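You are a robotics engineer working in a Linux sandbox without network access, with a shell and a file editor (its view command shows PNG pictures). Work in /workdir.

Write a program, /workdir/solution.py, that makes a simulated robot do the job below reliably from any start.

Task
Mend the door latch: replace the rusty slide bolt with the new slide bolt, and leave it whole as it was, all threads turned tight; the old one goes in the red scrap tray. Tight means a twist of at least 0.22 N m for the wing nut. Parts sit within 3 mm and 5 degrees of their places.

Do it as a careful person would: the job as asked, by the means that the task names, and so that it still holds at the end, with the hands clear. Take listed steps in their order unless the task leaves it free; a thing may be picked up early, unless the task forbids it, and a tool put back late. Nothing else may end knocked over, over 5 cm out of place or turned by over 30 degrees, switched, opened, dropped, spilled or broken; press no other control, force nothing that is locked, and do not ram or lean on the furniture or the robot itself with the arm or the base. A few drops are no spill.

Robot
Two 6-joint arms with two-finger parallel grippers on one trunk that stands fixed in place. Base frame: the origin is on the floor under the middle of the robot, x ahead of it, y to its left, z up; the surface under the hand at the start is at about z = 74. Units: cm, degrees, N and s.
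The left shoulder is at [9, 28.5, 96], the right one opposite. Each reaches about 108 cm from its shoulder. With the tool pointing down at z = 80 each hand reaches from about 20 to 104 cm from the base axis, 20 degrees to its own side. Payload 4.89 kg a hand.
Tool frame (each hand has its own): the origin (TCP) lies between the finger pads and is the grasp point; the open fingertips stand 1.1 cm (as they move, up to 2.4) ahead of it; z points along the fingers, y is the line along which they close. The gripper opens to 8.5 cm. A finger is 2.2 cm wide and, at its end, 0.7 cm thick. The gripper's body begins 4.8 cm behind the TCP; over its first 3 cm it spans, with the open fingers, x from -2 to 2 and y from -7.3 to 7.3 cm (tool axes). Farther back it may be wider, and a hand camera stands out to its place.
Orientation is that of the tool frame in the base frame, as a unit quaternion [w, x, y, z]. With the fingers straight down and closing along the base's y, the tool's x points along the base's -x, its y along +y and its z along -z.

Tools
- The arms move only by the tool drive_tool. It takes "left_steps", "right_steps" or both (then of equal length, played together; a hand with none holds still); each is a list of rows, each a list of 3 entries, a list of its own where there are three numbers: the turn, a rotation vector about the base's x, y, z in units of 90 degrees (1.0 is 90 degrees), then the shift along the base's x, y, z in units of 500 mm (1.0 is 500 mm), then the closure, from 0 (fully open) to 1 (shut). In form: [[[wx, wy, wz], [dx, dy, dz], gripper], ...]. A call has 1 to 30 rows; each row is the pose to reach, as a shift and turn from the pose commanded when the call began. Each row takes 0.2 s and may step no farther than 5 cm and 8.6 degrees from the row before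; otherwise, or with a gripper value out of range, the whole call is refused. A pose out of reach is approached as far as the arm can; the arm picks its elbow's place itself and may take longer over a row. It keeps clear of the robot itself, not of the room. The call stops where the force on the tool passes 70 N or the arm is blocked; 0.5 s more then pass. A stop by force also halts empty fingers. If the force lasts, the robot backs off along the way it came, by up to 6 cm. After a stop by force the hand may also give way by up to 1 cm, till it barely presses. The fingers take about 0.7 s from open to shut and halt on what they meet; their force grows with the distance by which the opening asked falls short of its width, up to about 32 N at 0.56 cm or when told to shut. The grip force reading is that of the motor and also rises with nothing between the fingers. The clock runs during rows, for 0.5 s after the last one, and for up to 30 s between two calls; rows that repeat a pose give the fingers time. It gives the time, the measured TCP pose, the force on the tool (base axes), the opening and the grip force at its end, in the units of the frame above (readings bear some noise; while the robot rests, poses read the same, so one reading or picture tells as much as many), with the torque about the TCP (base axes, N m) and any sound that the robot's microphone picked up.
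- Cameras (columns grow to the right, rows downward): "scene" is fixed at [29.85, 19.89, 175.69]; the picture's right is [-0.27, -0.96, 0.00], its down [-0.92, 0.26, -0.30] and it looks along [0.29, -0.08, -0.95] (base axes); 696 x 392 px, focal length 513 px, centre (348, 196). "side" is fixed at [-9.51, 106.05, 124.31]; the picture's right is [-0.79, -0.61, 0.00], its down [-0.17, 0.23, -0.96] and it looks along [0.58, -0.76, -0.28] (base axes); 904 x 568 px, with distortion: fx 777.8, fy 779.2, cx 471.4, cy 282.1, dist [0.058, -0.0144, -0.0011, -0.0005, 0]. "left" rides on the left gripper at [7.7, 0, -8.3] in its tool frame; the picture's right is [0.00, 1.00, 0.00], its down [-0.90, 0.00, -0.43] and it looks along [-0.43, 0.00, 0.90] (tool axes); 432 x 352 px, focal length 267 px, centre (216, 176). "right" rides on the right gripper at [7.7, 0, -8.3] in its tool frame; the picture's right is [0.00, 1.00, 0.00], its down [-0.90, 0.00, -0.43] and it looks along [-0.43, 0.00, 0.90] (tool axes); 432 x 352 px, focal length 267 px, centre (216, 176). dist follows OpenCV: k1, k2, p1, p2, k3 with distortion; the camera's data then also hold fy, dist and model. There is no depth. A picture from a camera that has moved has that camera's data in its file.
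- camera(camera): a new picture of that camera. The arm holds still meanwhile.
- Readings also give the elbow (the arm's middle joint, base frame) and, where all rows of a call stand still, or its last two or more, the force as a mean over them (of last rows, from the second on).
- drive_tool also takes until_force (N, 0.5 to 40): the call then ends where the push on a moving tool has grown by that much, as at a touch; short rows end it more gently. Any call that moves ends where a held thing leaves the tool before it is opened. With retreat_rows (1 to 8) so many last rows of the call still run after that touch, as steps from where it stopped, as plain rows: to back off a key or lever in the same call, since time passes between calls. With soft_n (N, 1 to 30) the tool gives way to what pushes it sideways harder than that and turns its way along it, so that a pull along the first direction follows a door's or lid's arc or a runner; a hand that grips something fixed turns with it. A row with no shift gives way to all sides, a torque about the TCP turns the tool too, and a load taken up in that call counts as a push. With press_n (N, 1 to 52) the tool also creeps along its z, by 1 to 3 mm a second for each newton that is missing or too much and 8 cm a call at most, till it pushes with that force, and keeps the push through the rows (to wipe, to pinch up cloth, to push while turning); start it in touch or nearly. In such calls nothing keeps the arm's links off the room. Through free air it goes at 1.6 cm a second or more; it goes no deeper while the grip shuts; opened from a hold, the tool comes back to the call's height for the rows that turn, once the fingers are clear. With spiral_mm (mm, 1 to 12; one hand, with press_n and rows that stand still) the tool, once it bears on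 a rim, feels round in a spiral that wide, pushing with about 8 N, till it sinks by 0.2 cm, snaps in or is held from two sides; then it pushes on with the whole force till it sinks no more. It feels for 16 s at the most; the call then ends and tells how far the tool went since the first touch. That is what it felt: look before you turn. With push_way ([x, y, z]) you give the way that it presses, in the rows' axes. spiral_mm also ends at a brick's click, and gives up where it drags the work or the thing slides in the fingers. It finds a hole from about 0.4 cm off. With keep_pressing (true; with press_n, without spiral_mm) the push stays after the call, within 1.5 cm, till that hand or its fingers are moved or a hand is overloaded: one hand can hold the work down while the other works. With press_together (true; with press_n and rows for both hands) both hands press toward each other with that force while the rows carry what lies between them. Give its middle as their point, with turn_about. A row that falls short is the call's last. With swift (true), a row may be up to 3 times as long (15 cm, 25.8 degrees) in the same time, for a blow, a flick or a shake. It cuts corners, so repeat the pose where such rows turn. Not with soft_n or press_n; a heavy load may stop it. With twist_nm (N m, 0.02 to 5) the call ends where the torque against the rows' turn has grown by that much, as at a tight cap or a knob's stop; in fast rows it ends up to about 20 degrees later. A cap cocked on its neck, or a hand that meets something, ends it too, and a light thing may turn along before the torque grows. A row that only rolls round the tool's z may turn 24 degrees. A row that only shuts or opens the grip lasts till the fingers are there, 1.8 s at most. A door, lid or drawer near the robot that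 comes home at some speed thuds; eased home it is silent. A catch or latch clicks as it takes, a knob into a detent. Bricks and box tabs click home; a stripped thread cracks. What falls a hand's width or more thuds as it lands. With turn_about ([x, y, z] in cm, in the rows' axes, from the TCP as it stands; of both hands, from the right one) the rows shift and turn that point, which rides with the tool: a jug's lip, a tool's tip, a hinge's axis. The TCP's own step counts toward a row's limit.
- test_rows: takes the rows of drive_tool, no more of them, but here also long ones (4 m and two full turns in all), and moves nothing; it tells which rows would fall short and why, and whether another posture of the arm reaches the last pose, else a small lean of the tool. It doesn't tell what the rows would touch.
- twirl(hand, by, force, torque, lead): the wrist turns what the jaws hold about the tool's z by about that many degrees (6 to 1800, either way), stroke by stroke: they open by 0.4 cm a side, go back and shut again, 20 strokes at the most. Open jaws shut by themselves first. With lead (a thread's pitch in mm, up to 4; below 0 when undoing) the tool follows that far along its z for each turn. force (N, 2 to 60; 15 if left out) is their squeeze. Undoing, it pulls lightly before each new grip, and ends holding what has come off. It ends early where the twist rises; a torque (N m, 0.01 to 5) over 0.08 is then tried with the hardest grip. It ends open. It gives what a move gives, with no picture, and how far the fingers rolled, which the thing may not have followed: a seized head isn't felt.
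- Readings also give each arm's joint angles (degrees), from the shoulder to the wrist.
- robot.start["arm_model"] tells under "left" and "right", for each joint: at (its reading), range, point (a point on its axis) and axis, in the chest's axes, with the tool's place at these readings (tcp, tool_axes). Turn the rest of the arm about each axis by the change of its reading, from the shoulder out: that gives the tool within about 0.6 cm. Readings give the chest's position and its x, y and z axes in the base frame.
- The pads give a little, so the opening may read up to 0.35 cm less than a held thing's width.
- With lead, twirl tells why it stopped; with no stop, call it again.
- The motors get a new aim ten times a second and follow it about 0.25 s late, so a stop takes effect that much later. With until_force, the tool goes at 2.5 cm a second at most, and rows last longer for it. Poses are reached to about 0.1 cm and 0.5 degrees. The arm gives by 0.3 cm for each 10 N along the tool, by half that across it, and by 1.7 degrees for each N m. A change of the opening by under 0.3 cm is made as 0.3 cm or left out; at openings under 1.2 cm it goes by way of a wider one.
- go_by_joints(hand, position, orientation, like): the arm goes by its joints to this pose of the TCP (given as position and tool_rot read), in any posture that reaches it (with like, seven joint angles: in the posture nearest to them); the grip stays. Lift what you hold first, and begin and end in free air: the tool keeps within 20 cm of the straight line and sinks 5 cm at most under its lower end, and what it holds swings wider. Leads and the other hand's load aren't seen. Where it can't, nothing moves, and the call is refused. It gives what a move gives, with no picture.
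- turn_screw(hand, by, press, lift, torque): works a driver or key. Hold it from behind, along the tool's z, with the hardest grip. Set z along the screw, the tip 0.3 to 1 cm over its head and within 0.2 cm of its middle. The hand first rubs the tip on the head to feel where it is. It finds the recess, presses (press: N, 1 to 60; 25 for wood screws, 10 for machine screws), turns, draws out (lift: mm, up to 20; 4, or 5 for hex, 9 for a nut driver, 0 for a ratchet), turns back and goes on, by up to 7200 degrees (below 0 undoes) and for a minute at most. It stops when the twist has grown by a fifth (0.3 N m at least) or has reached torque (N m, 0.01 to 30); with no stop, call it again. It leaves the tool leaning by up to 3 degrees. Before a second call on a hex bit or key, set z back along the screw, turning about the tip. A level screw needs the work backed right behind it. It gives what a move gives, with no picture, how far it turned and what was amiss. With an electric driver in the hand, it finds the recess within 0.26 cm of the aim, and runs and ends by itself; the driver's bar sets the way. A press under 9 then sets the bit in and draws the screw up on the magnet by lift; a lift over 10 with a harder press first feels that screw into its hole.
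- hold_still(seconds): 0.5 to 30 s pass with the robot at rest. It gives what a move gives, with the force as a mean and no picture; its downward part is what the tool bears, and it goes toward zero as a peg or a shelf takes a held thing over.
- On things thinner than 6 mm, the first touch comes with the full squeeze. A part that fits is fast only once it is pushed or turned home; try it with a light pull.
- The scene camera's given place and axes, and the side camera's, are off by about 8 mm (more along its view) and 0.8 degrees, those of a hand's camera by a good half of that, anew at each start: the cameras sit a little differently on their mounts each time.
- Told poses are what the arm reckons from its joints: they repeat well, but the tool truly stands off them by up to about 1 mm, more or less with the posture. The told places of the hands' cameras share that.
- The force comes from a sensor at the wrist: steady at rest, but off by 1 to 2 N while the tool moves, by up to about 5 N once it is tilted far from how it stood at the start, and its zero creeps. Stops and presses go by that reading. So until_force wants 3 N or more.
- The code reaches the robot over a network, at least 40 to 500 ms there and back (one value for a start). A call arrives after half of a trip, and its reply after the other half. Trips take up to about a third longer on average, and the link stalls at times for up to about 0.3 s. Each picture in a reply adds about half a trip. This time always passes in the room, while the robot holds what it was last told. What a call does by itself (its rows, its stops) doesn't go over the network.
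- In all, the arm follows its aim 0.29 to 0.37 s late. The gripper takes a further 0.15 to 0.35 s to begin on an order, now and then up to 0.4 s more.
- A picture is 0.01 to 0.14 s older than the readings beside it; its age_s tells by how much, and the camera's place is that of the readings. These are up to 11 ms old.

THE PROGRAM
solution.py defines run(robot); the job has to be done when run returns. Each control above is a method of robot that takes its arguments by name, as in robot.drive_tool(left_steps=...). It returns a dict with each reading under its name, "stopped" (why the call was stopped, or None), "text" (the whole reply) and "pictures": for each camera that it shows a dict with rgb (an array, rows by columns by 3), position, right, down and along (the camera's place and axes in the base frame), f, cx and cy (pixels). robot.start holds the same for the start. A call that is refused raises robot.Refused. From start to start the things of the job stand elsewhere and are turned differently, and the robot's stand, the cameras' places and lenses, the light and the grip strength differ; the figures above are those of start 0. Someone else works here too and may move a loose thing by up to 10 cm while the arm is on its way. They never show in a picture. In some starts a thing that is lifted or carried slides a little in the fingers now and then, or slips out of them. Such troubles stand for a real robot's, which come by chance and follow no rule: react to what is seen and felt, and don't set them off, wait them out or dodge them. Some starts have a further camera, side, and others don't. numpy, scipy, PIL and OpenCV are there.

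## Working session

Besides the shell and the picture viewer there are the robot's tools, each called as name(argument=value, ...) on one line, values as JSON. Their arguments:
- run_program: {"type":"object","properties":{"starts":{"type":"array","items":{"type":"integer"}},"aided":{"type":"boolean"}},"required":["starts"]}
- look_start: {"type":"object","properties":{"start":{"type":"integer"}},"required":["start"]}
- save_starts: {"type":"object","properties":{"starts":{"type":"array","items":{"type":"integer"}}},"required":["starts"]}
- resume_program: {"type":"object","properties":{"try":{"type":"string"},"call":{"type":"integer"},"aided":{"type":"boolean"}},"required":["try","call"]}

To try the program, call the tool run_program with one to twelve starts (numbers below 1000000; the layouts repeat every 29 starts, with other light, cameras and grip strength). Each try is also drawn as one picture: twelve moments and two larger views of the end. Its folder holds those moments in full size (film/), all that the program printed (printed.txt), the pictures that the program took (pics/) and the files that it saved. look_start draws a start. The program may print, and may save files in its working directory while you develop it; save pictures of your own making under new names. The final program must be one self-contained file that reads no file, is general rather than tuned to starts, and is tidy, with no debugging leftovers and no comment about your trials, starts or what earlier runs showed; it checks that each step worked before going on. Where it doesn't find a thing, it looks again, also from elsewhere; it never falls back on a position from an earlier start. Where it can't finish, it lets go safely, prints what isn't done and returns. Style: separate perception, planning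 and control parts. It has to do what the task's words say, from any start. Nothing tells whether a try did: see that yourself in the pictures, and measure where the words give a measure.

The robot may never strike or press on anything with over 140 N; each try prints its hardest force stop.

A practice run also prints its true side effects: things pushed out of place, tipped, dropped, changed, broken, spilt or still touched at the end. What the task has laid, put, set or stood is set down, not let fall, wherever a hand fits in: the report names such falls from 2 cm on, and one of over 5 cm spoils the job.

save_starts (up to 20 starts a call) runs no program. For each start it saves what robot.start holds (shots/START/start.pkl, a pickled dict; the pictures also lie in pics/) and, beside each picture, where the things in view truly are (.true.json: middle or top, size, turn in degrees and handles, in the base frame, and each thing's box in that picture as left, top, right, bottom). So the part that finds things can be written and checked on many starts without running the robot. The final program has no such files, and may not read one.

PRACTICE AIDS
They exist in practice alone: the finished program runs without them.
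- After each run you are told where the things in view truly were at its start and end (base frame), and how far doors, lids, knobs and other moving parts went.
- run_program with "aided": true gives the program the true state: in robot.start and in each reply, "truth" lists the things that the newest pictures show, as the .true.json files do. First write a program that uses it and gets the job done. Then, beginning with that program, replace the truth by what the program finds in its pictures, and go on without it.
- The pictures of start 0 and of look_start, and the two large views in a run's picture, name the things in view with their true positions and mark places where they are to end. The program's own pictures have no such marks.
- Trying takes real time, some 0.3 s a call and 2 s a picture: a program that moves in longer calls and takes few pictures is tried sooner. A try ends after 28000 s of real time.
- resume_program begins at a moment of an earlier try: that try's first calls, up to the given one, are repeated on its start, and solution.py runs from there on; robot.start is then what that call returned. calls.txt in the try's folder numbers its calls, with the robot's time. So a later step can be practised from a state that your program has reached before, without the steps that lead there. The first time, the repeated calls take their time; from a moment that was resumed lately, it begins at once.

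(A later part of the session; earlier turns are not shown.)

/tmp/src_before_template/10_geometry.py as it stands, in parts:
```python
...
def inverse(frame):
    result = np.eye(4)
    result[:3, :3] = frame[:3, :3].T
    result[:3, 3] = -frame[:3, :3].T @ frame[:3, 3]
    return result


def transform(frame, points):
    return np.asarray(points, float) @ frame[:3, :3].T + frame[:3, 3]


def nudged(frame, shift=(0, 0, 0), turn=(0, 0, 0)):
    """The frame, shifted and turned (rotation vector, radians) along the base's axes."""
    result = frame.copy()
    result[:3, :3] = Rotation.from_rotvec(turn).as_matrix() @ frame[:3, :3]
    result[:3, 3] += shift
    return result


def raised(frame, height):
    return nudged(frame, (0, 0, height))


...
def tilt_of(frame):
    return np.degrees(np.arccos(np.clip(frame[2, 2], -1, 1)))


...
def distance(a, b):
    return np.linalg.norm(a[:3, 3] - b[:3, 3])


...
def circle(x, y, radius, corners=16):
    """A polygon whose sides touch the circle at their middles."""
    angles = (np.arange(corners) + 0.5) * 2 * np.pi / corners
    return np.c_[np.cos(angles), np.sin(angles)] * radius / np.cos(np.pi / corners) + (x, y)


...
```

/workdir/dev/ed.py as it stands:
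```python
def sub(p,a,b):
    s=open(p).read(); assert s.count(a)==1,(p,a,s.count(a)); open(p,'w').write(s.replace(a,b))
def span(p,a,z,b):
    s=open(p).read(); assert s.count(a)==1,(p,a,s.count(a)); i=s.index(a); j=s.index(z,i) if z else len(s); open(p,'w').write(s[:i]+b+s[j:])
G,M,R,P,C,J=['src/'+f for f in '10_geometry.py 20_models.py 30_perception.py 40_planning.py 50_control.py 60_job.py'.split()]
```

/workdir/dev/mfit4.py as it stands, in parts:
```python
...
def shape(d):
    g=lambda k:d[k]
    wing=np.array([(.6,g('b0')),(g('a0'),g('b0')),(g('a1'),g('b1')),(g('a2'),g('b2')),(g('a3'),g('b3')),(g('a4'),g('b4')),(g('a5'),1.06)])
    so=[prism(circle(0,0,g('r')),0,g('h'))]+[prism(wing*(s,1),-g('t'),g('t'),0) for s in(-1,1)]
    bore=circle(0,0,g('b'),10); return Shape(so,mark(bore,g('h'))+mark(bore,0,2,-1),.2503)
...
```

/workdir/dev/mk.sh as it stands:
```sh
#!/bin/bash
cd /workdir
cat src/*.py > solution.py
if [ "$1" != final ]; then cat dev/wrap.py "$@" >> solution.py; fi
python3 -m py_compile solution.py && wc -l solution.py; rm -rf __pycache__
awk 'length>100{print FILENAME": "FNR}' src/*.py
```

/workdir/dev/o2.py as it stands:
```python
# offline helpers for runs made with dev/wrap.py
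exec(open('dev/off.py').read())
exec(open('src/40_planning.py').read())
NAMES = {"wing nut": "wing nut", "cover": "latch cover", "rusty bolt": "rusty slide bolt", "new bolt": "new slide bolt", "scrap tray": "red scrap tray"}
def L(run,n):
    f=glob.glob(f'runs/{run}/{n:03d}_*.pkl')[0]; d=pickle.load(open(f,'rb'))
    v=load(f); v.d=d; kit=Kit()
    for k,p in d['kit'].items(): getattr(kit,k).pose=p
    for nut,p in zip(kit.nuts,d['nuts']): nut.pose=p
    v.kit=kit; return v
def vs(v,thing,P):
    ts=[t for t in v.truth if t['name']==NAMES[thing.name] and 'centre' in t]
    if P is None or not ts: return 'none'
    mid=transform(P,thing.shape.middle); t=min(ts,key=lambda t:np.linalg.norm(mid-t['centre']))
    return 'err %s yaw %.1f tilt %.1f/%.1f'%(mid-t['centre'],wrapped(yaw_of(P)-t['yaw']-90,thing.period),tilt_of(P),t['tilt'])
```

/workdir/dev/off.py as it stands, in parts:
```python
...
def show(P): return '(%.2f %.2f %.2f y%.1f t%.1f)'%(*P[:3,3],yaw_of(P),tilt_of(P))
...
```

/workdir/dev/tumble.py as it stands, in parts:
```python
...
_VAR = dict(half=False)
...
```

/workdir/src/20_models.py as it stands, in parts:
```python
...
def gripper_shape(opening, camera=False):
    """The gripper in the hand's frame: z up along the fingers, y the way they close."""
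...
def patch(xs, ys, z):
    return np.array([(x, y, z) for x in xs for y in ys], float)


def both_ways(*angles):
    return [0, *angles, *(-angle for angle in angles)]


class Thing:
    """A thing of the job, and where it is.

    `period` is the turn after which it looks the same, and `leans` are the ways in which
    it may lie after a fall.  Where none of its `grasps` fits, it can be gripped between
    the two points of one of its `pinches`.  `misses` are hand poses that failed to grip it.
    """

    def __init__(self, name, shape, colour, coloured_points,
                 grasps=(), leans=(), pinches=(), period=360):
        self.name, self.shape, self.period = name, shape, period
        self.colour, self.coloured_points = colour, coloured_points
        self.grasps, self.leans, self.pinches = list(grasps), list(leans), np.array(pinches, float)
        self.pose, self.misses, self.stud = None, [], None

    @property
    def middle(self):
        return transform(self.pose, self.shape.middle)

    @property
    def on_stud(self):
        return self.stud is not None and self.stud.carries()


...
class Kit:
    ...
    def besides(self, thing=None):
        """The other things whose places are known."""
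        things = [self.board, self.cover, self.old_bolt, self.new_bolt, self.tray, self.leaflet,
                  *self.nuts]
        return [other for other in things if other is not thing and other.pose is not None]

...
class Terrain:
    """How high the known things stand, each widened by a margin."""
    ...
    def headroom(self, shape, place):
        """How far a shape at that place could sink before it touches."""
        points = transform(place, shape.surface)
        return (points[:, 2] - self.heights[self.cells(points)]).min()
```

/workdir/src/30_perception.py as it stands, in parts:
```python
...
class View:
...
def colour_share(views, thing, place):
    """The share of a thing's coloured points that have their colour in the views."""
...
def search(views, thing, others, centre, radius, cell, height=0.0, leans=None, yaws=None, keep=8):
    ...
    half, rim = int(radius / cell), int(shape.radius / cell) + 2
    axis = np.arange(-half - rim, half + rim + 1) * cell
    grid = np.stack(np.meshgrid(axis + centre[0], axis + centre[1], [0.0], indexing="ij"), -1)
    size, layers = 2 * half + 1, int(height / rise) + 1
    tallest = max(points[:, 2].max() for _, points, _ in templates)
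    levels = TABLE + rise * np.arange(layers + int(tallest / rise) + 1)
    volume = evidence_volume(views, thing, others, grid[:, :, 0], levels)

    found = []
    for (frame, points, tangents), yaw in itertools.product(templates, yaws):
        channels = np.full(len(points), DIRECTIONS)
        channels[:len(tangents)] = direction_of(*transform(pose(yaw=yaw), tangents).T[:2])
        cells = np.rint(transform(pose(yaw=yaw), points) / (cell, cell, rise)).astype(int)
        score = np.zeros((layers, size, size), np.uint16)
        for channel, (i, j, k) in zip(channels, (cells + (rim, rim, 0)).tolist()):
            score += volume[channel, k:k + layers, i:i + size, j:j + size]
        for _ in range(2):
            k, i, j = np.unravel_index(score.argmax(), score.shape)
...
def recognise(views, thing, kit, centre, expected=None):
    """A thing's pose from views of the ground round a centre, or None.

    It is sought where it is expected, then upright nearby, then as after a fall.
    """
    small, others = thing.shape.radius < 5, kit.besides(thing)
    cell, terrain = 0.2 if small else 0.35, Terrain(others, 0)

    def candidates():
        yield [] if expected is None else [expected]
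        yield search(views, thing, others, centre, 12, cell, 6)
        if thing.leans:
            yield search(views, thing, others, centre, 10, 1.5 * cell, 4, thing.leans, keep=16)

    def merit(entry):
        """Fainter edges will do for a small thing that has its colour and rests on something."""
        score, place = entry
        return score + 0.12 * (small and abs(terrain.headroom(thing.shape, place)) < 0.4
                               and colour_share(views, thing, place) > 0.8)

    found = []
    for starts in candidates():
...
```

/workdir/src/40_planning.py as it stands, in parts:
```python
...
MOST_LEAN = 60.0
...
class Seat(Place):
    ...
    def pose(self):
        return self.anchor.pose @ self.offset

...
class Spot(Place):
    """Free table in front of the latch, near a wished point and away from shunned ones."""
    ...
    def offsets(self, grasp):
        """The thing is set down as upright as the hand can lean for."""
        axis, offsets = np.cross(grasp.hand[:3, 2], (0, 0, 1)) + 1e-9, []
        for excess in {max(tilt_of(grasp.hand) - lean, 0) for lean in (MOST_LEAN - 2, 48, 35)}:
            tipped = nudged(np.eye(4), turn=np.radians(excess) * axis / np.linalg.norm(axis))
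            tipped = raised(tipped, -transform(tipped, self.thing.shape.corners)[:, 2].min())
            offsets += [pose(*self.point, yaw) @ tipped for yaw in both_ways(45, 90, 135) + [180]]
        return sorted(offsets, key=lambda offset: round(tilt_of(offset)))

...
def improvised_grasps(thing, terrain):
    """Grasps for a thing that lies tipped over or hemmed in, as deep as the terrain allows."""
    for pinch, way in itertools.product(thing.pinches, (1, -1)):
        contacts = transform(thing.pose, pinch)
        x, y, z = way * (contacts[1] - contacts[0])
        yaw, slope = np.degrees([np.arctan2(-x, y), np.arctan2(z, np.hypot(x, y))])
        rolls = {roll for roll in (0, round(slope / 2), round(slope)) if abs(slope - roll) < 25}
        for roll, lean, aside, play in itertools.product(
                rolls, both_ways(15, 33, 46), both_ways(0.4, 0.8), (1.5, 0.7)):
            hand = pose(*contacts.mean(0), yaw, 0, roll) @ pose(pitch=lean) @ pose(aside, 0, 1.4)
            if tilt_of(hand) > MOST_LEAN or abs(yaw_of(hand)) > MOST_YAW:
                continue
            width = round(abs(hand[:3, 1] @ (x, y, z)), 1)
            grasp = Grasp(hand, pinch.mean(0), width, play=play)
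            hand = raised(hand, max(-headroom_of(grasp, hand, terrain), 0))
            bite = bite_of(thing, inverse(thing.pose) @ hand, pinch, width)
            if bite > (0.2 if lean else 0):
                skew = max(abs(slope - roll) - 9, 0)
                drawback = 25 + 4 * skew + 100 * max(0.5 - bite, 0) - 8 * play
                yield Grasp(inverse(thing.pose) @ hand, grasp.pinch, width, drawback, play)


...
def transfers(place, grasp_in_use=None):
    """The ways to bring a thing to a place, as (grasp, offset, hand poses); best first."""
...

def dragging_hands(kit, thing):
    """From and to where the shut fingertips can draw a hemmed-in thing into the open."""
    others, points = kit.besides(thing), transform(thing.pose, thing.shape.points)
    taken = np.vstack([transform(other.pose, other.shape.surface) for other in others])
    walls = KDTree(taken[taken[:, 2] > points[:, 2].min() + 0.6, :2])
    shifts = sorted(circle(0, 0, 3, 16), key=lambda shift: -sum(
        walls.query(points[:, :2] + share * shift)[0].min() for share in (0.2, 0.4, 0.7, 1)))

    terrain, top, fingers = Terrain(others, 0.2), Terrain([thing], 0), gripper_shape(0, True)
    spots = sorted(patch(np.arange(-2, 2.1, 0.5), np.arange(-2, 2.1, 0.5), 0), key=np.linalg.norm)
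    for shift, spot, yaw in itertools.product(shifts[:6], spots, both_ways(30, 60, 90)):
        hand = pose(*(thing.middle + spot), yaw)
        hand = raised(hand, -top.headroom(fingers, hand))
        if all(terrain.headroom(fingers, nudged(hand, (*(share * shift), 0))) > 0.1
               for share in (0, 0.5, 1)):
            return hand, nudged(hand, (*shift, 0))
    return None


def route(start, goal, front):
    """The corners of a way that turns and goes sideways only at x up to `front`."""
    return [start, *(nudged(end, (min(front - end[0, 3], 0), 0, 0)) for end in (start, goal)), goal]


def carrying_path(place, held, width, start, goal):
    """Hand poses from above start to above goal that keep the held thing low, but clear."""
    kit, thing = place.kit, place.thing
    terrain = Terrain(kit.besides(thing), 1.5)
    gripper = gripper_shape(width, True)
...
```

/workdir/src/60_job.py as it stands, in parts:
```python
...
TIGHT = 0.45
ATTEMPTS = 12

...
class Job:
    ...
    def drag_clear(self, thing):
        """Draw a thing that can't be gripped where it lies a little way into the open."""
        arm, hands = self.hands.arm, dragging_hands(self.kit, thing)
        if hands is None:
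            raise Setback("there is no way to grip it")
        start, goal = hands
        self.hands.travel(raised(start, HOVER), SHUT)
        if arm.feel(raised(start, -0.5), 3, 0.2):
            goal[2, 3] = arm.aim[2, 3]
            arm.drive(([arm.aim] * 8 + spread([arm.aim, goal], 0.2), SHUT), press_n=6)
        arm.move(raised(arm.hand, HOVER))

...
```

```bash
cd /workdir; cat dev/tumble.py dev/tb.py; cat > /tmp/e4.py <<'EOF'
exec(open('dev/ed.py').read())
span(R,"    def merit(entry):","    found = []\n    for starts in candidates","""    def merit(entry):
        \"\"\"Fainter edges will do where a thing's own colour shows and it rests on something.\"\"\"
        score, place = entry
        return score + 0.12 * (thing.colour != "grey" and colour_share(views, thing, place) > 0.8
                               and abs(terrain.headroom(thing.shape, place)) < 0.4)

""")
sub(R,"""    small, others = thing.shape.radius < 5, kit.besides(thing)
    cell, terrain = 0.2 if small else 0.35, Terrain(others, 0)
""","""    others = kit.besides(thing)
    cell, terrain = 0.2 if thing.shape.radius < 5 else 0.35, Terrain(others, 0)
""")
sub(P,"for lean in (MOST_LEAN - 2, 48, 35)}:","for lean in (MOST_LEAN - 2, 48, 35, 0)}:")
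sub(P,"""        for roll, lean, aside, play in itertools.product(
                rolls, both_ways(15, 33, 46), both_ways(0.4, 0.8), (1.5, 0.7)):
            hand = pose(*contacts.mean(0), yaw, 0, roll) @ pose(pitch=lean) @ pose(aside, 0, 1.4)
""","""        angles = [(0, lean) for lean in both_ways(15, 33, 46)] + [(12, 0), (-12, 0)]
        for roll, (turn, lean), aside, play in itertools.product(
                rolls, angles, both_ways(0.4, 0.8), (1.5, 0.7)):
            hand = pose(*contacts.mean(0), yaw + turn, 0, roll) @ pose(pitch=lean)
            hand = hand @ pose(aside, 0, 1.4)
""")
sub(P,"""                skew = max(abs(slope - roll) - 9, 0)
                drawback = 25 + 4 * skew + 100 * max(0.5 - bite, 0) - 8 * play
""","""                skew = 4 * max(abs(slope - roll) - 9, 0) + abs(turn)
                drawback = 25 + skew + 100 * max(0.5 - bite, 0) - 8 * play
""")
span(P,"def dragging_hands","def route(",'''def dragging_hands(kit, thing):
    """From and to where the shut fingertips can draw a hemmed-in thing towards the open.

    A way that has been tried in vain comes last.
    """
    others, points = kit.besides(thing), transform(thing.pose, thing.shape.points)
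    taken = np.vstack([transform(other.pose, other.shape.surface) for other in others])
    walls = KDTree(taken[taken[:, 2] > points[:, 2].min() + 0.3, :2])

    def promise(shift):
        tried = sum(np.hypot(*((thing.middle - goal)[:2] + shift)) < 2.5 for goal in thing.drags)
        room = sum(walls.query(points[:, :2] + share * shift)[0].min() for share in shares)
        return room - 100 * tried

    shares = (0, 0.2, 0.4, 0.7, 1)
    shifts = sorted(circle(0, 0, 3, 16), key=promise, reverse=True)
    terrain, top, fingers = Terrain(others, 0.2), Terrain([thing], 0), gripper_shape(0, True)
    spots = sorted(patch(np.arange(-2, 2.1, 0.5), np.arange(-2, 2.1, 0.5), 0), key=np.linalg.norm)
    for shift, spot, yaw in itertools.product(shifts, spots, both_ways(30, 60, 90)):
        hand = pose(*(thing.middle + spot), yaw)
        hand = raised(hand, -top.headroom(fingers, hand))
        if all(terrain.headroom(fingers, nudged(hand, (*(share * shift), 0))) > 0.1
               for share in shares):
            return hand, nudged(hand, (*shift, 0))
    return None


''')
sub(M,"""    the two points of one of its `pinches`.  `misses` are hand poses that failed to grip it.
""","""    the two points of one of its `pinches`.  `misses` are hand poses that failed to grip it,
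    and `drags` are points to which it was to be drawn.
""")
sub(M,"        self.pose, self.misses, self.stud = None, [], None\n","        self.pose, self.stud = None, None\n        self.misses, self.drags = [], []\n")
sub(J,"""        start, goal = hands
""","""        start, goal = hands
        thing.drags.append(thing.middle + (goal - start)[:3, 3])
""")
sub(J,"ATTEMPTS = 12","ATTEMPTS = 20")
EOF
python3 /tmp/e4.py; dev/mk.sh; cat > /tmp/t17.py <<'EOF'
exec(open('dev/o2.py').read())
seen=[]
for f in sorted(glob.glob('runs/020_start354/*.pkl'))[34:]:
    v=L('020_start354',int(f.split('/')[-1][:3])); k=v.kit; th=k.nuts[1]
    if th.pose[2,3]>78 or any(distance(th.pose,p)<1e-6 for p in seen): continue
    seen.append(th.pose); t=time.time(); w=next(transfers(Spot(k,th,(-15,-14))),None)
    print(f[-20:],show(inverse(k.board.pose)@th.pose),w and (w[0].width,round(w[0].drawback),round(tilt_of(w[1]))),'%.1f'%(time.time()-t),end=' ')
    if not w:
        for i in range(4):
            t=time.time(); h=dragging_hands(k,th)
            if h: s=(h[1]-h[0])[:3,3]; th.drags.append(th.middle+s); print(round(np.degrees(np.arctan2(s[1],s[0]))),'(%.1fs)'%(time.time()-t),end=' ')
    print()
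EOF
python3 /tmp/t17.py;  python3 dev/cov.py 160
```

```text
# ---- practice only: tumble a nut near the latch again and again, to exercise the recovery ----
_improvised = improvised_grasps
def improvised_grasps(thing, terrain):
    for g in _improvised(thing, terrain):
        off = np.degrees(np.arccos(min(1, abs(g.hand[1, 1]))))
        if g.width > 3 and off > 11 and _VAR["half"]: continue
        yield g
_VAR = dict(half=False)
def _tumble(self):
    kit, hands, nut = self.kit, self.hands, self.kit.nuts[0]
    rng = np.random.default_rng(int(abs(hands.robot.start["left_position"][0]) * 1000) + _SEED)
    self.bring(self.spot(nut))
    while _S["clock"] < _UNTIL:
        place = self.spot(nut); _VAR["half"] = rng.random() < 0.5
        try:
            flip = rng.choice([-1, 1])
            for g in [Grasp(pose(0, 0, 1.5, yaw, 28 * flip) @ pose(z=1.7), (0, 0, 1.5), 4.1) for yaw in (0, 180)]:
                if abs(yaw_of(nut.pose @ g.hand)) <= 90: break
            self.pick(nut, g); arm = hands.arm
            s = rng.random() ** 0.5; a = np.array([-2.0, 0]); p = a + (np.array([-16, -10]) - a) * s + rng.normal(0, 1.5, 2)
            hand = pose(*transform(kit.board.pose, (*p, 14)), rng.uniform(-100, 100), -flip * rng.uniform(30, 42))
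            terrain = Terrain(kit.besides(nut), 1.0)
            low = raised(hand, max(0.8 - terrain.headroom(nut.shape, hand @ self.held), 0.5 - terrain.headroom(gripper_shape(5.5, True), hand)))
            hands.travel(low, SHUT); nut.pose = arm.hand @ self.held; self.held = None
            arm.set_opening(5.5); arm.move(raised(arm.aim, 5))
            _log("INJECT", _sh(inverse(kit.board.pose) @ nut.pose), _VAR)
        except Setback as e:
            _log("harness setback", e); self.let_go()
        t = _S["clock"]
        self.bring(self.spot(nut))
        _log("RECOVERED in %.0f s" % (_S["clock"] - t))
    raise Failure("harness done")
Job.steps = lambda self: [("survey", self.finder.survey), ("tumble", lambda: _tumble(self))]
_trace(Job, "drag_clear", lambda r, s, th: "DRAG")
_SEED, _UNTIL = 1, 900
import sys,glob,re
tot=0
for d in sorted(glob.glob(f'runs/{sys.argv[1]}_start*')):
    if len(sys.argv)>2 and d.split('start')[1] not in sys.argv[2:]: continue
    print('==',d); on=False; line=''
    for l in open(d+'/log.txt'):
        l=re.sub(r' cpu.*','',l.strip())
        if 'INJECT' in l: on=True; print(line); line=' * '+l[:l.index(']')+1]; continue
        if not on: continue
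        m=re.search(r'\] locate wing nut \((\S+) (\S+) (\S+) y(\S+) t(\S+)\) err \[(.*)\]',l)
        if m:
            e=max(abs(float(x)) for x in m[6].split())
            line+=' @(%.0f,%.0f,%.1f t%.0f%s)'%(float(m[1]),float(m[2]),float(m[3])-74,float(m[5]),' E%.1f'%e if e>.25 else '')
        m=re.search(r'plan Spot wing nut -> \(.(\w+)., .\((.*?)\)., (?:np.float64\()?([\d.]+)\)?, .\((.*?)\)',l)
        if m: line+=' g%s/%s'%(m[3],m[4].split()[-1][:-2])
        if 'DRAG' in l: line+=' DRAG'
        m=re.search(r"(pick|put|drag_clear) raised Setback\('(.*)'\)",l)
        if m: line+=' !'+m[1]+':'+{'the fingers missed it':'MISS','it slipped in the fingers':'SLIP','there is no way to grip it':'NOWAY','it is no longer where it was':'GONE','the fingers met something on their way down':'MET'}.get(m[2],m[2])
        if 'RECOVERED' in l: line+=' OK '+l.split()[-2]; on=False
    print(line)
1813 solution.py
54/035_confirm_l.pkl (-2.85 -9.40 3.35 y139.9 t95.0) None 1.9 146 (0.3s) 79 (0.1s) -146 (0.1s) 11 (0.1s) 
54/037_confirm_l.pkl (-4.13 -9.61 3.18 y107.5 t91.4) None 1.9 34 (0.2s) -79 (0.4s) 146 (0.2s) -146 (0.2s) 
54/039_confirm_l.pkl (-4.14 -9.65 3.19 y104.2 t91.9) None 1.7 34 (0.2s) -34 (0.7s) -124 (0.2s) 101 (0.2s) 
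54/041_confirm_l.pkl (-4.22 -9.88 3.25 y94.7 t94.4) None 1.2 56 (0.2s) -124 (0.2s) -11 (0.4s) 124 (0.2s) 
rt354/043_pick_l.pkl (-4.28 -9.66 3.55 y105.8 t106.7) (np.float64(4.0), 72, 47) 1.2 
rt354/044_pick_l.pkl (-4.27 -9.73 3.55 y104.1 t106.7) (np.float64(4.0), 72, 47) 1.2 
54/047_confirm_l.pkl (-4.01 -9.84 3.23 y109.3 t92.3) None 1.2 56 (0.1s) -101 (0.1s) -11 (0.2s) 146 (0.2s) 
54/049_confirm_l.pkl (-4.03 -9.86 3.27 y108.4 t94.1) None 1.0 79 (0.2s) -101 (0.3s) 11 (0.2s) 169 (0.1s) 
54/051_confirm_l.pkl (-4.10 -9.71 3.49 y117.0 t103.8) None 1.0 56 (0.2s) -101 (0.8s) -169 (0.7s) -11 (0.8s) 
54/053_confirm_l.pkl (-4.06 -9.84 3.21 y111.4 t93.3) None 1.0 56 (0.1s) -101 (0.1s) -11 (0.2s) -169 (0.2s) 
rt354/055_pick_l.pkl (-4.11 -9.65 3.45 y123.8 t100.6) (np.float64(4.1), 54, 43) 1.0 
rt354/056_pick_l.pkl (-4.12 -9.69 3.45 y122.6 t100.6) (np.float64(4.1), 54, 43) 1.0 
54/059_confirm_l.pkl (-3.83 -9.02 3.27 y-174.2 t94.6) (np.float64(1.9), 33, 95) 1.7 
54/061_confirm_l.pkl (-3.80 -8.89 3.64 y-163.9 t106.7) (np.float64(1.9), 40, 99) 1.4 
54/063_confirm_l.pkl (-3.82 -9.00 3.09 y6.2 t92.5) (np.float64(1.9), 38, 92) 1.7 
54/065_confirm_l.pkl (-4.26 -9.80 3.22 y149.9 t91.5) None 1.2 79 (0.2s) -101 (0.2s) -169 (0.1s) -11 (1.1s) 
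up 56 none 0 [((1.67, 0, 0), 24), ((4.1, 0, 0), 20), ((0.3, 0, 0), 10), ((4.0, 1, 0), 1), ((0.3, 1, 0), 1)]
    []
side 69 none 4 [((4.0, 1, 20), 34), ((4.0, 1, 40), 9), ((2.0, 0, 80), 8), ((1.9, 0, 80), 8), (None, 4), ((4.1, 1, 20), 3), ((1.9, 1, 80), 1), ((4.1, 1, 40), 1), ((1.9, 1, 40), 1)]
    [((-5.5, -7.5), -26), ((2.6, -2.3), 57), ((-9.8, -11.9), 156), ((-11.9, -10.4), -48)]
down 35 none 2 [((4.1, 0, 20), 16), ((4.1, 0, 40), 6), ((1.9, 1, 100), 5), ((4.1, 0, 60), 2), ((4.1, 0, 120), 2), (None, 2), ((4.1, 1, 20), 1), ((1.8, 1, 100), 1)]
    [((-5.4, -1.7), 52), ((2.4, 3.8), -62)]
```

```bash
cd /workdir; python3 - <<'EOF'
s=open('dev/tumble.py').read()
i=s.index('_improvised = '); j=s.index('def _tumble')
s=s[:i]+s[j:]
s=s.replace('; _VAR["half"] = rng.random() < 0.5','').replace(', _VAR)',')')
s=s.replace("s = rng.random() ** 0.5; a = np.array([-2.0, 0]); p = a + (np.array([-16, -10]) - a) * s + rng.normal(0, 1.5, 2)",
 "p = np.array([-3.8, -7.8]) + rng.normal(0, 1.0, 2) if rng.random() < 0.5 else rng.uniform((-6, -10), (3, 8))")
open('dev/tumble.py','w').write(s)
EOF
dev/mk.sh dev/tumble.py
```

```text
1843 solution.py
```

run_program(starts=[365,366,367,368,369,370,371,372,373,374,375,376], aided=true)

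```text
start 365: the program ran to its end; ended at 1013 s after 531 calls; force stops 0; side effects: none; picture: runs/021_start365/film.png
truly, at the start (base frame, cm): new slide bolt middle [52.6, 33.3, 76.0], turned -110.0 degrees; latch cover middle [69.5, -5.0, 78.7], turned -90.0 degrees; wing nut middle [65.1, -5.0, 78.8], turned -90.0 degrees; wing nut middle [73.9, -5.0, 78.8], turned -90.0 degrees; rusty slide bolt middle [69.5, -4.2, 78.6], turned -90.0 degrees; red scrap tray top [70.5, -32.5, 74.4], turned -90.0 degrees; red scrap tray middle [70.5, -32.5, 75.5], turned -90.0 degrees
truly, at the end (base frame, cm): new slide bolt middle [52.6, 33.3, 76.0], turned -110.0 degrees; latch cover middle [69.5, -5.0, 78.8], turned -91.0 degrees; wing nut middle [47.2, -19.1, 75.1], turned -77.0 degrees; wing nut middle [73.9, -5.0, 78.8], turned -90.0 degrees; rusty slide bolt middle [69.5, -4.3, 78.6], turned -89.0 degrees; red scrap tray top [70.5, -32.5, 74.4], turned -90.0 degrees
wing nut: it is no longer where it was
wing nut: it slipped in the fingers
wing nut: it slipped in the fingers
Stopped: harness done.  Not done: tumble.
calls 531 clock 1013.4 pics 108

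start 366: the program ran to its end; ended at 1018 s after 513 calls; force stops 0; side effects: none; picture: runs/021_start366/film.png
truly, at the start (base frame, cm): new slide bolt middle [60.7, 35.3, 76.0], turned -175.0 degrees; latch cover middle [64.5, 5.0, 78.7], turned -90.0 degrees; wing nut middle [60.1, 5.0, 78.8], turned -90.0 degrees; wing nut middle [68.9, 5.0, 78.8], turned -90.0 degrees; rusty slide bolt middle [64.5, 5.8, 78.6], turned -90.0 degrees; red scrap tray top [65.5, -22.5, 74.4], turned -90.0 degrees; red scrap tray middle [65.5, -22.5, 75.5], turned -90.0 degrees; leaflet middle [87.8, 8.9, 87.3], turned -96.0 degrees
truly, at the end (base frame, cm): new slide bolt middle [60.7, 35.3, 76.0], turned -175.0 degrees; latch cover middle [64.5, 5.0, 78.8], turned -90.0 degrees; wing nut middle [42.2, -9.0, 75.1], turned -91.0 degrees; wing nut middle [68.9, 5.0, 78.8], turned -93.0 degrees; rusty slide bolt middle [64.4, 5.8, 78.6], turned -90.0 degrees; red scrap tray top [65.5, -22.5, 74.4], turned -90.0 degrees
Stopped: harness done.  Not done: tumble.
calls 513 clock 1017.4 pics 112

start 367: the program ran to its end; ended at 932 s after 593 calls; force stops 0; side effects: none; picture: runs/021_start367/film.png
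truly, at the start (base frame, cm): new slide bolt middle [90.7, 35.3, 76.0], turned -41.0 degrees; latch cover middle [74.5, 5.0, 78.7], turned -90.0 degrees; wing nut middle [70.1, 5.0, 78.8], turned -90.0 degrees; wing nut middle [78.9, 5.0, 78.8], turned -90.0 degrees; rusty slide bolt middle [74.5, 5.8, 78.6], turned -90.0 degrees; red scrap tray top [75.5, -22.5, 74.4], turned -90.0 degrees; red scrap tray middle [75.5, -22.5, 75.5], turned -90.0 degrees
truly, at the end (base frame, cm): new slide bolt middle [90.7, 35.3, 76.0], turned -41.0 degrees; latch cover middle [74.5, 5.0, 78.8], turned -91.0 degrees; wing nut middle [53.2, -9.3, 75.1], turned -70.0 degrees; wing nut middle [78.9, 5.0, 78.8], turned -90.0 degrees; rusty slide bolt middle [74.5, 5.7, 78.6], turned -90.0 degrees; red scrap tray top [75.5, -22.5, 74.4], turned -90.0 degrees
wing nut: it slipped in the fingers
wing nut: the fingers missed it
wing nut: it slipped in the fingers
wing nut: it slipped in the fingers
Stopped: harness done.  Not done: tumble.
calls 593 clock 932.3 pics 126

start 368: the program ran to its end; ended at 959 s after 589 calls; force stops 0; side effects: none; picture: runs/021_start368/film.png
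truly, at the start (base frame, cm): new slide bolt middle [53.4, 28.0, 76.0], turned 31.0 degrees; latch cover middle [64.5, 5.0, 78.7], turned -90.0 degrees; wing nut middle [60.1, 5.0, 78.8], turned -90.0 degrees; wing nut middle [68.9, 5.0, 78.8], turned -90.0 degrees; rusty slide bolt middle [64.5, 5.8, 78.6], turned -90.0 degrees; red scrap tray top [65.5, -22.5, 74.4], turned -90.0 degrees; red scrap tray middle [65.5, -22.5, 75.5], turned -90.0 degrees
truly, at the end (base frame, cm): new slide bolt middle [53.4, 28.0, 76.0], turned 31.0 degrees; latch cover middle [64.5, 5.0, 78.8], turned -90.0 degrees; wing nut middle [42.5, -9.0, 75.1], turned 91.0 degrees; wing nut middle [68.9, 5.0, 78.8], turned -90.0 degrees; rusty slide bolt middle [64.5, 5.7, 78.6], turned -90.0 degrees; red scrap tray top [65.5, -22.5, 74.4], turned -90.0 degrees
wing nut: it slipped in the fingers
Stopped: harness done.  Not done: tumble.
calls 589 clock 958.8 pics 132

start 369: the program ran to its end; ended at 1067 s after 645 calls; force stops 0; side effects: none; picture: runs/021_start369/film.png
truly, at the start (base frame, cm): new slide bolt middle [37.0, 25.8, 76.0], turned -24.0 degrees; latch cover middle [64.5, 10.0, 78.7], turned -90.0 degrees; wing nut middle [60.1, 10.0, 78.8], turned -90.0 degrees; wing nut middle [68.9, 10.0, 78.8], turned -90.0 degrees; rusty slide bolt middle [64.5, 10.8, 78.6], turned -90.0 degrees; red scrap tray top [65.5, -17.5, 74.4], turned -90.0 degrees; red scrap tray middle [65.5, -17.5, 75.5], turned -90.0 degrees; leaflet middle [87.0, 15.6, 87.3], turned -80.0 degrees
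truly, at the end (base frame, cm): new slide bolt middle [37.0, 25.8, 76.0], turned -24.0 degrees; latch cover middle [64.5, 10.0, 78.8], turned -90.0 degrees; wing nut middle [42.8, -4.7, 75.1], turned 71.0 degrees; wing nut middle [68.9, 10.0, 78.8], turned -90.0 degrees; rusty slide bolt middle [64.5, 10.7, 78.6], turned -89.0 degrees; red scrap tray top [65.5, -17.5, 74.4], turned -90.0 degrees
Stopped: harness done.  Not done: tumble.
calls 645 clock 1066.9 pics 140

start 370: the program ran to its end; ended at 925 s after 489 calls; force stops 0; side effects: none; picture: runs/021_start370/film.png
truly, at the start (base frame, cm): new slide bolt middle [73.2, 24.5, 76.0], turned 176.0 degrees; latch cover middle [64.5, -5.0, 78.7], turned -90.0 degrees; wing nut middle [60.1, -5.0, 78.8], turned -90.0 degrees; wing nut middle [68.9, -5.0, 78.8], turned -90.0 degrees; rusty slide bolt middle [64.5, -4.2, 78.6], turned -90.0 degrees; red scrap tray top [65.5, -32.5, 74.4], turned -90.0 degrees; red scrap tray middle [65.5, -32.5, 75.5], turned -90.0 degrees; leaflet middle [90.6, -7.2, 87.3], turned -89.0 degrees
truly, at the end (base frame, cm): new slide bolt middle [73.2, 24.5, 76.0], turned 176.0 degrees; latch cover middle [64.5, -4.9, 78.8], turned -91.0 degrees; wing nut middle [43.9, -17.4, 75.1], turned 46.0 degrees; wing nut middle [68.9, -5.0, 78.8], turned -90.0 degrees; rusty slide bolt middle [64.5, -4.3, 78.6], turned -89.0 degrees; red scrap tray top [65.5, -32.5, 74.4], turned -90.0 degrees; red scrap tray middle [65.5, -32.5, 75.5], turned -90.0 degrees
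wing nut: it slipped in the fingers
Stopped: harness done.  Not done: tumble.
calls 489 clock 924.5 pics 99

start 371: the program ran to its end; ended at 962 s after 515 calls; force stops 0; side effects: none; picture: runs/021_start371/film.png
truly, at the start (base frame, cm): new slide bolt middle [54.0, 26.0, 76.0], turned 80.0 degrees; latch cover middle [69.5, 0.0, 78.7], turned -90.0 degrees; wing nut middle [65.1, 0.0, 78.8], turned -90.0 degrees; wing nut middle [73.9, 0.0, 78.8], turned -90.0 degrees; rusty slide bolt middle [69.5, 0.8, 78.6], turned -90.0 degrees; red scrap tray top [70.5, -27.5, 74.4], turned -90.0 degrees; red scrap tray middle [70.5, -27.5, 75.5], turned -90.0 degrees; leaflet middle [92.3, 8.3, 87.3], turned -86.0 degrees
truly, at the end (base frame, cm): new slide bolt middle [54.0, 26.0, 76.0], turned 80.0 degrees; latch cover middle [69.5, 0.0, 78.8], turned -90.0 degrees; wing nut middle [47.2, -13.9, 75.1], turned -124.0 degrees; wing nut middle [73.9, 0.0, 78.8], turned -90.0 degrees; rusty slide bolt middle [69.5, 0.7, 78.6], turned -90.0 degrees; red scrap tray top [70.5, -27.5, 74.4], turned -90.0 degrees
wing nut: it slipped in the fingers
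Stopped: harness done.  Not done: tumble.
calls 515 clock 961.8 pics 117

start 372: the program ran to its end; ended at 963 s after 542 calls; force stops 0; side effects: none; picture: runs/021_start372/film.png
truly, at the start (base frame, cm): new slide bolt middle [55.9, 21.3, 76.0], turned 38.0 degrees; latch cover middle [74.5, 0.0, 78.7], turned -90.0 degrees; wing nut middle [70.1, 0.0, 78.8], turned -90.0 degrees; wing nut middle [78.9, 0.0, 78.8], turned -90.0 degrees; rusty slide bolt middle [74.5, 0.8, 78.6], turned -90.0 degrees; red scrap tray top [75.5, -27.5, 74.4], turned -90.0 degrees; red scrap tray middle [75.5, -27.5, 75.5], turned -90.0 degrees
truly, at the end (base frame, cm): new slide bolt middle [55.9, 21.3, 76.0], turned 38.0 degrees; latch cover middle [74.5, 0.0, 78.8], turned -90.0 degrees; wing nut middle [52.8, -14.1, 75.1], turned 88.0 degrees; wing nut middle [78.9, 0.0, 78.8], turned -90.0 degrees; rusty slide bolt middle [74.5, 0.8, 78.6], turned -90.0 degrees; red scrap tray top [75.5, -27.5, 74.4], turned -90.0 degrees
Stopped: harness done.  Not done: tumble.
calls 542 clock 963.2 pics 112

start 373: the program ran to its end; ended at 1190 s after 685 calls; force stops 0; side effects: none; picture: runs/021_start373/film.png
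truly, at the start (base frame, cm): new slide bolt middle [69.6, 39.6, 76.0], turned 30.0 degrees; latch cover middle [74.5, 0.0, 78.7], turned -90.0 degrees; wing nut middle [70.1, 0.0, 78.8], turned -90.0 degrees; wing nut middle [78.9, 0.0, 78.8], turned -90.0 degrees; rusty slide bolt middle [74.5, 0.8, 78.6], turned -90.0 degrees; red scrap tray top [75.5, -27.5, 74.4], turned -90.0 degrees; red scrap tray middle [75.5, -27.5, 75.5], turned -90.0 degrees
truly, at the end (base frame, cm): new slide bolt middle [69.6, 39.6, 76.0], turned 30.0 degrees; latch cover middle [74.5, 0.0, 78.8], turned -90.0 degrees; wing nut middle [52.4, -14.2, 75.1], turned -46.0 degrees; wing nut middle [78.9, 0.0, 78.8], turned -90.0 degrees; rusty slide bolt middle [74.5, 0.8, 78.6], turned -89.0 degrees; red scrap tray top [75.5, -27.5, 74.4], turned -90.0 degrees
wing nut: it is stuck
wing nut: it is stuck
wing nut: it is stuck
Stopped: harness done.  Not done: tumble.
calls 685 clock 1190.0 pics 132

start 374: the program ran to its end; ended at 1157 s after 691 calls; force stops 1, the hardest at 71 N; side effects: none; picture: runs/021_start374/film.png
truly, at the start (base frame, cm): new slide bolt middle [62.9, 37.9, 76.0], turned -137.0 degrees; latch cover middle [69.5, 10.0, 78.7], turned -90.0 degrees; wing nut middle [65.1, 10.0, 78.8], turned -90.0 degrees; wing nut middle [73.9, 10.0, 78.8], turned -90.0 degrees; rusty slide bolt middle [69.5, 10.8, 78.6], turned -90.0 degrees; red scrap tray top [70.5, -17.5, 74.4], turned -90.0 degrees; red scrap tray middle [70.5, -17.5, 75.5], turned -90.0 degrees
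truly, at the end (base frame, cm): new slide bolt middle [62.9, 37.9, 76.0], turned -137.0 degrees; latch cover middle [69.5, 10.0, 78.8], turned -90.0 degrees; wing nut middle [69.7, -0.3, 77.1], turned -35.0 degrees; wing nut middle [73.9, 10.0, 78.8], turned -90.0 degrees; rusty slide bolt middle [69.5, 11.0, 78.6], turned -91.0 degrees; red scrap tray top [70.5, -17.5, 74.4], turned -90.0 degrees
Stopped: the wing nut was not found.  Not done: tumble.
calls 691 clock 1156.9 pics 167

start 375: the program ran to its end; ended at 1026 s after 459 calls; force stops 0; side effects: none; picture: runs/021_start375/film.png
truly, at the start (base frame, cm): new slide bolt middle [54.6, 16.6, 76.0], turned -159.0 degrees; latch cover middle [69.5, -5.0, 78.7], turned -90.0 degrees; wing nut middle [65.1, -5.0, 78.8], turned -90.0 degrees; wing nut middle [73.9, -5.0, 78.8], turned -90.0 degrees; rusty slide bolt middle [69.5, -4.2, 78.6], turned -90.0 degrees; red scrap tray top [70.5, -32.5, 74.4], turned -90.0 degrees; red scrap tray middle [70.5, -32.5, 75.5], turned -90.0 degrees
truly, at the end (base frame, cm): new slide bolt middle [54.6, 16.6, 76.0], turned -159.0 degrees; latch cover middle [69.5, -5.0, 78.8], turned -90.0 degrees; wing nut middle [64.2, -12.4, 77.1], turned -140.0 degrees; wing nut middle [73.9, -5.0, 78.8], turned -90.0 degrees; rusty slide bolt middle [69.5, -4.3, 78.6], turned -89.0 degrees; red scrap tray top [70.5, -32.5, 74.4], turned -90.0 degrees
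Stopped: the wing nut did not get to its place.  Not done: tumble.
calls 459 clock 1025.7 pics 82

start 376: the program ran to its end; ended at 959 s after 574 calls; force stops 0; side effects: none; picture: runs/021_start376/film.png
truly, at the start (base frame, cm): new slide bolt middle [48.5, 12.9, 76.0], turned -138.0 degrees; latch cover middle [64.5, -5.0, 78.7], turned -90.0 degrees; wing nut middle [60.1, -5.0, 78.8], turned -90.0 degrees; wing nut middle [68.9, -5.0, 78.8], turned -90.0 degrees; rusty slide bolt middle [64.5, -4.2, 78.6], turned -90.0 degrees; red scrap tray top [65.5, -32.5, 74.4], turned -90.0 degrees; red scrap tray middle [65.5, -32.5, 75.5], turned -90.0 degrees; leaflet middle [91.5, 2.2, 87.3], turned -93.0 degrees
truly, at the end (base frame, cm): new slide bolt middle [48.5, 12.9, 76.0], turned -138.0 degrees; latch cover middle [64.5, -5.0, 78.8], turned -90.0 degrees; wing nut middle [42.5, -19.1, 75.1], turned -7.0 degrees; wing nut middle [68.9, -5.0, 78.8], turned -90.0 degrees; rusty slide bolt middle [64.5, -4.2, 78.6], turned -90.0 degrees; red scrap tray top [65.5, -32.5, 74.4], turned -90.0 degrees; red scrap tray middle [65.5, -32.5, 75.5], turned -90.0 degrees
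wing nut: it slipped in the fingers
Stopped: harness done.  Not done: tumble.
calls 574 clock 958.5 pics 131
```

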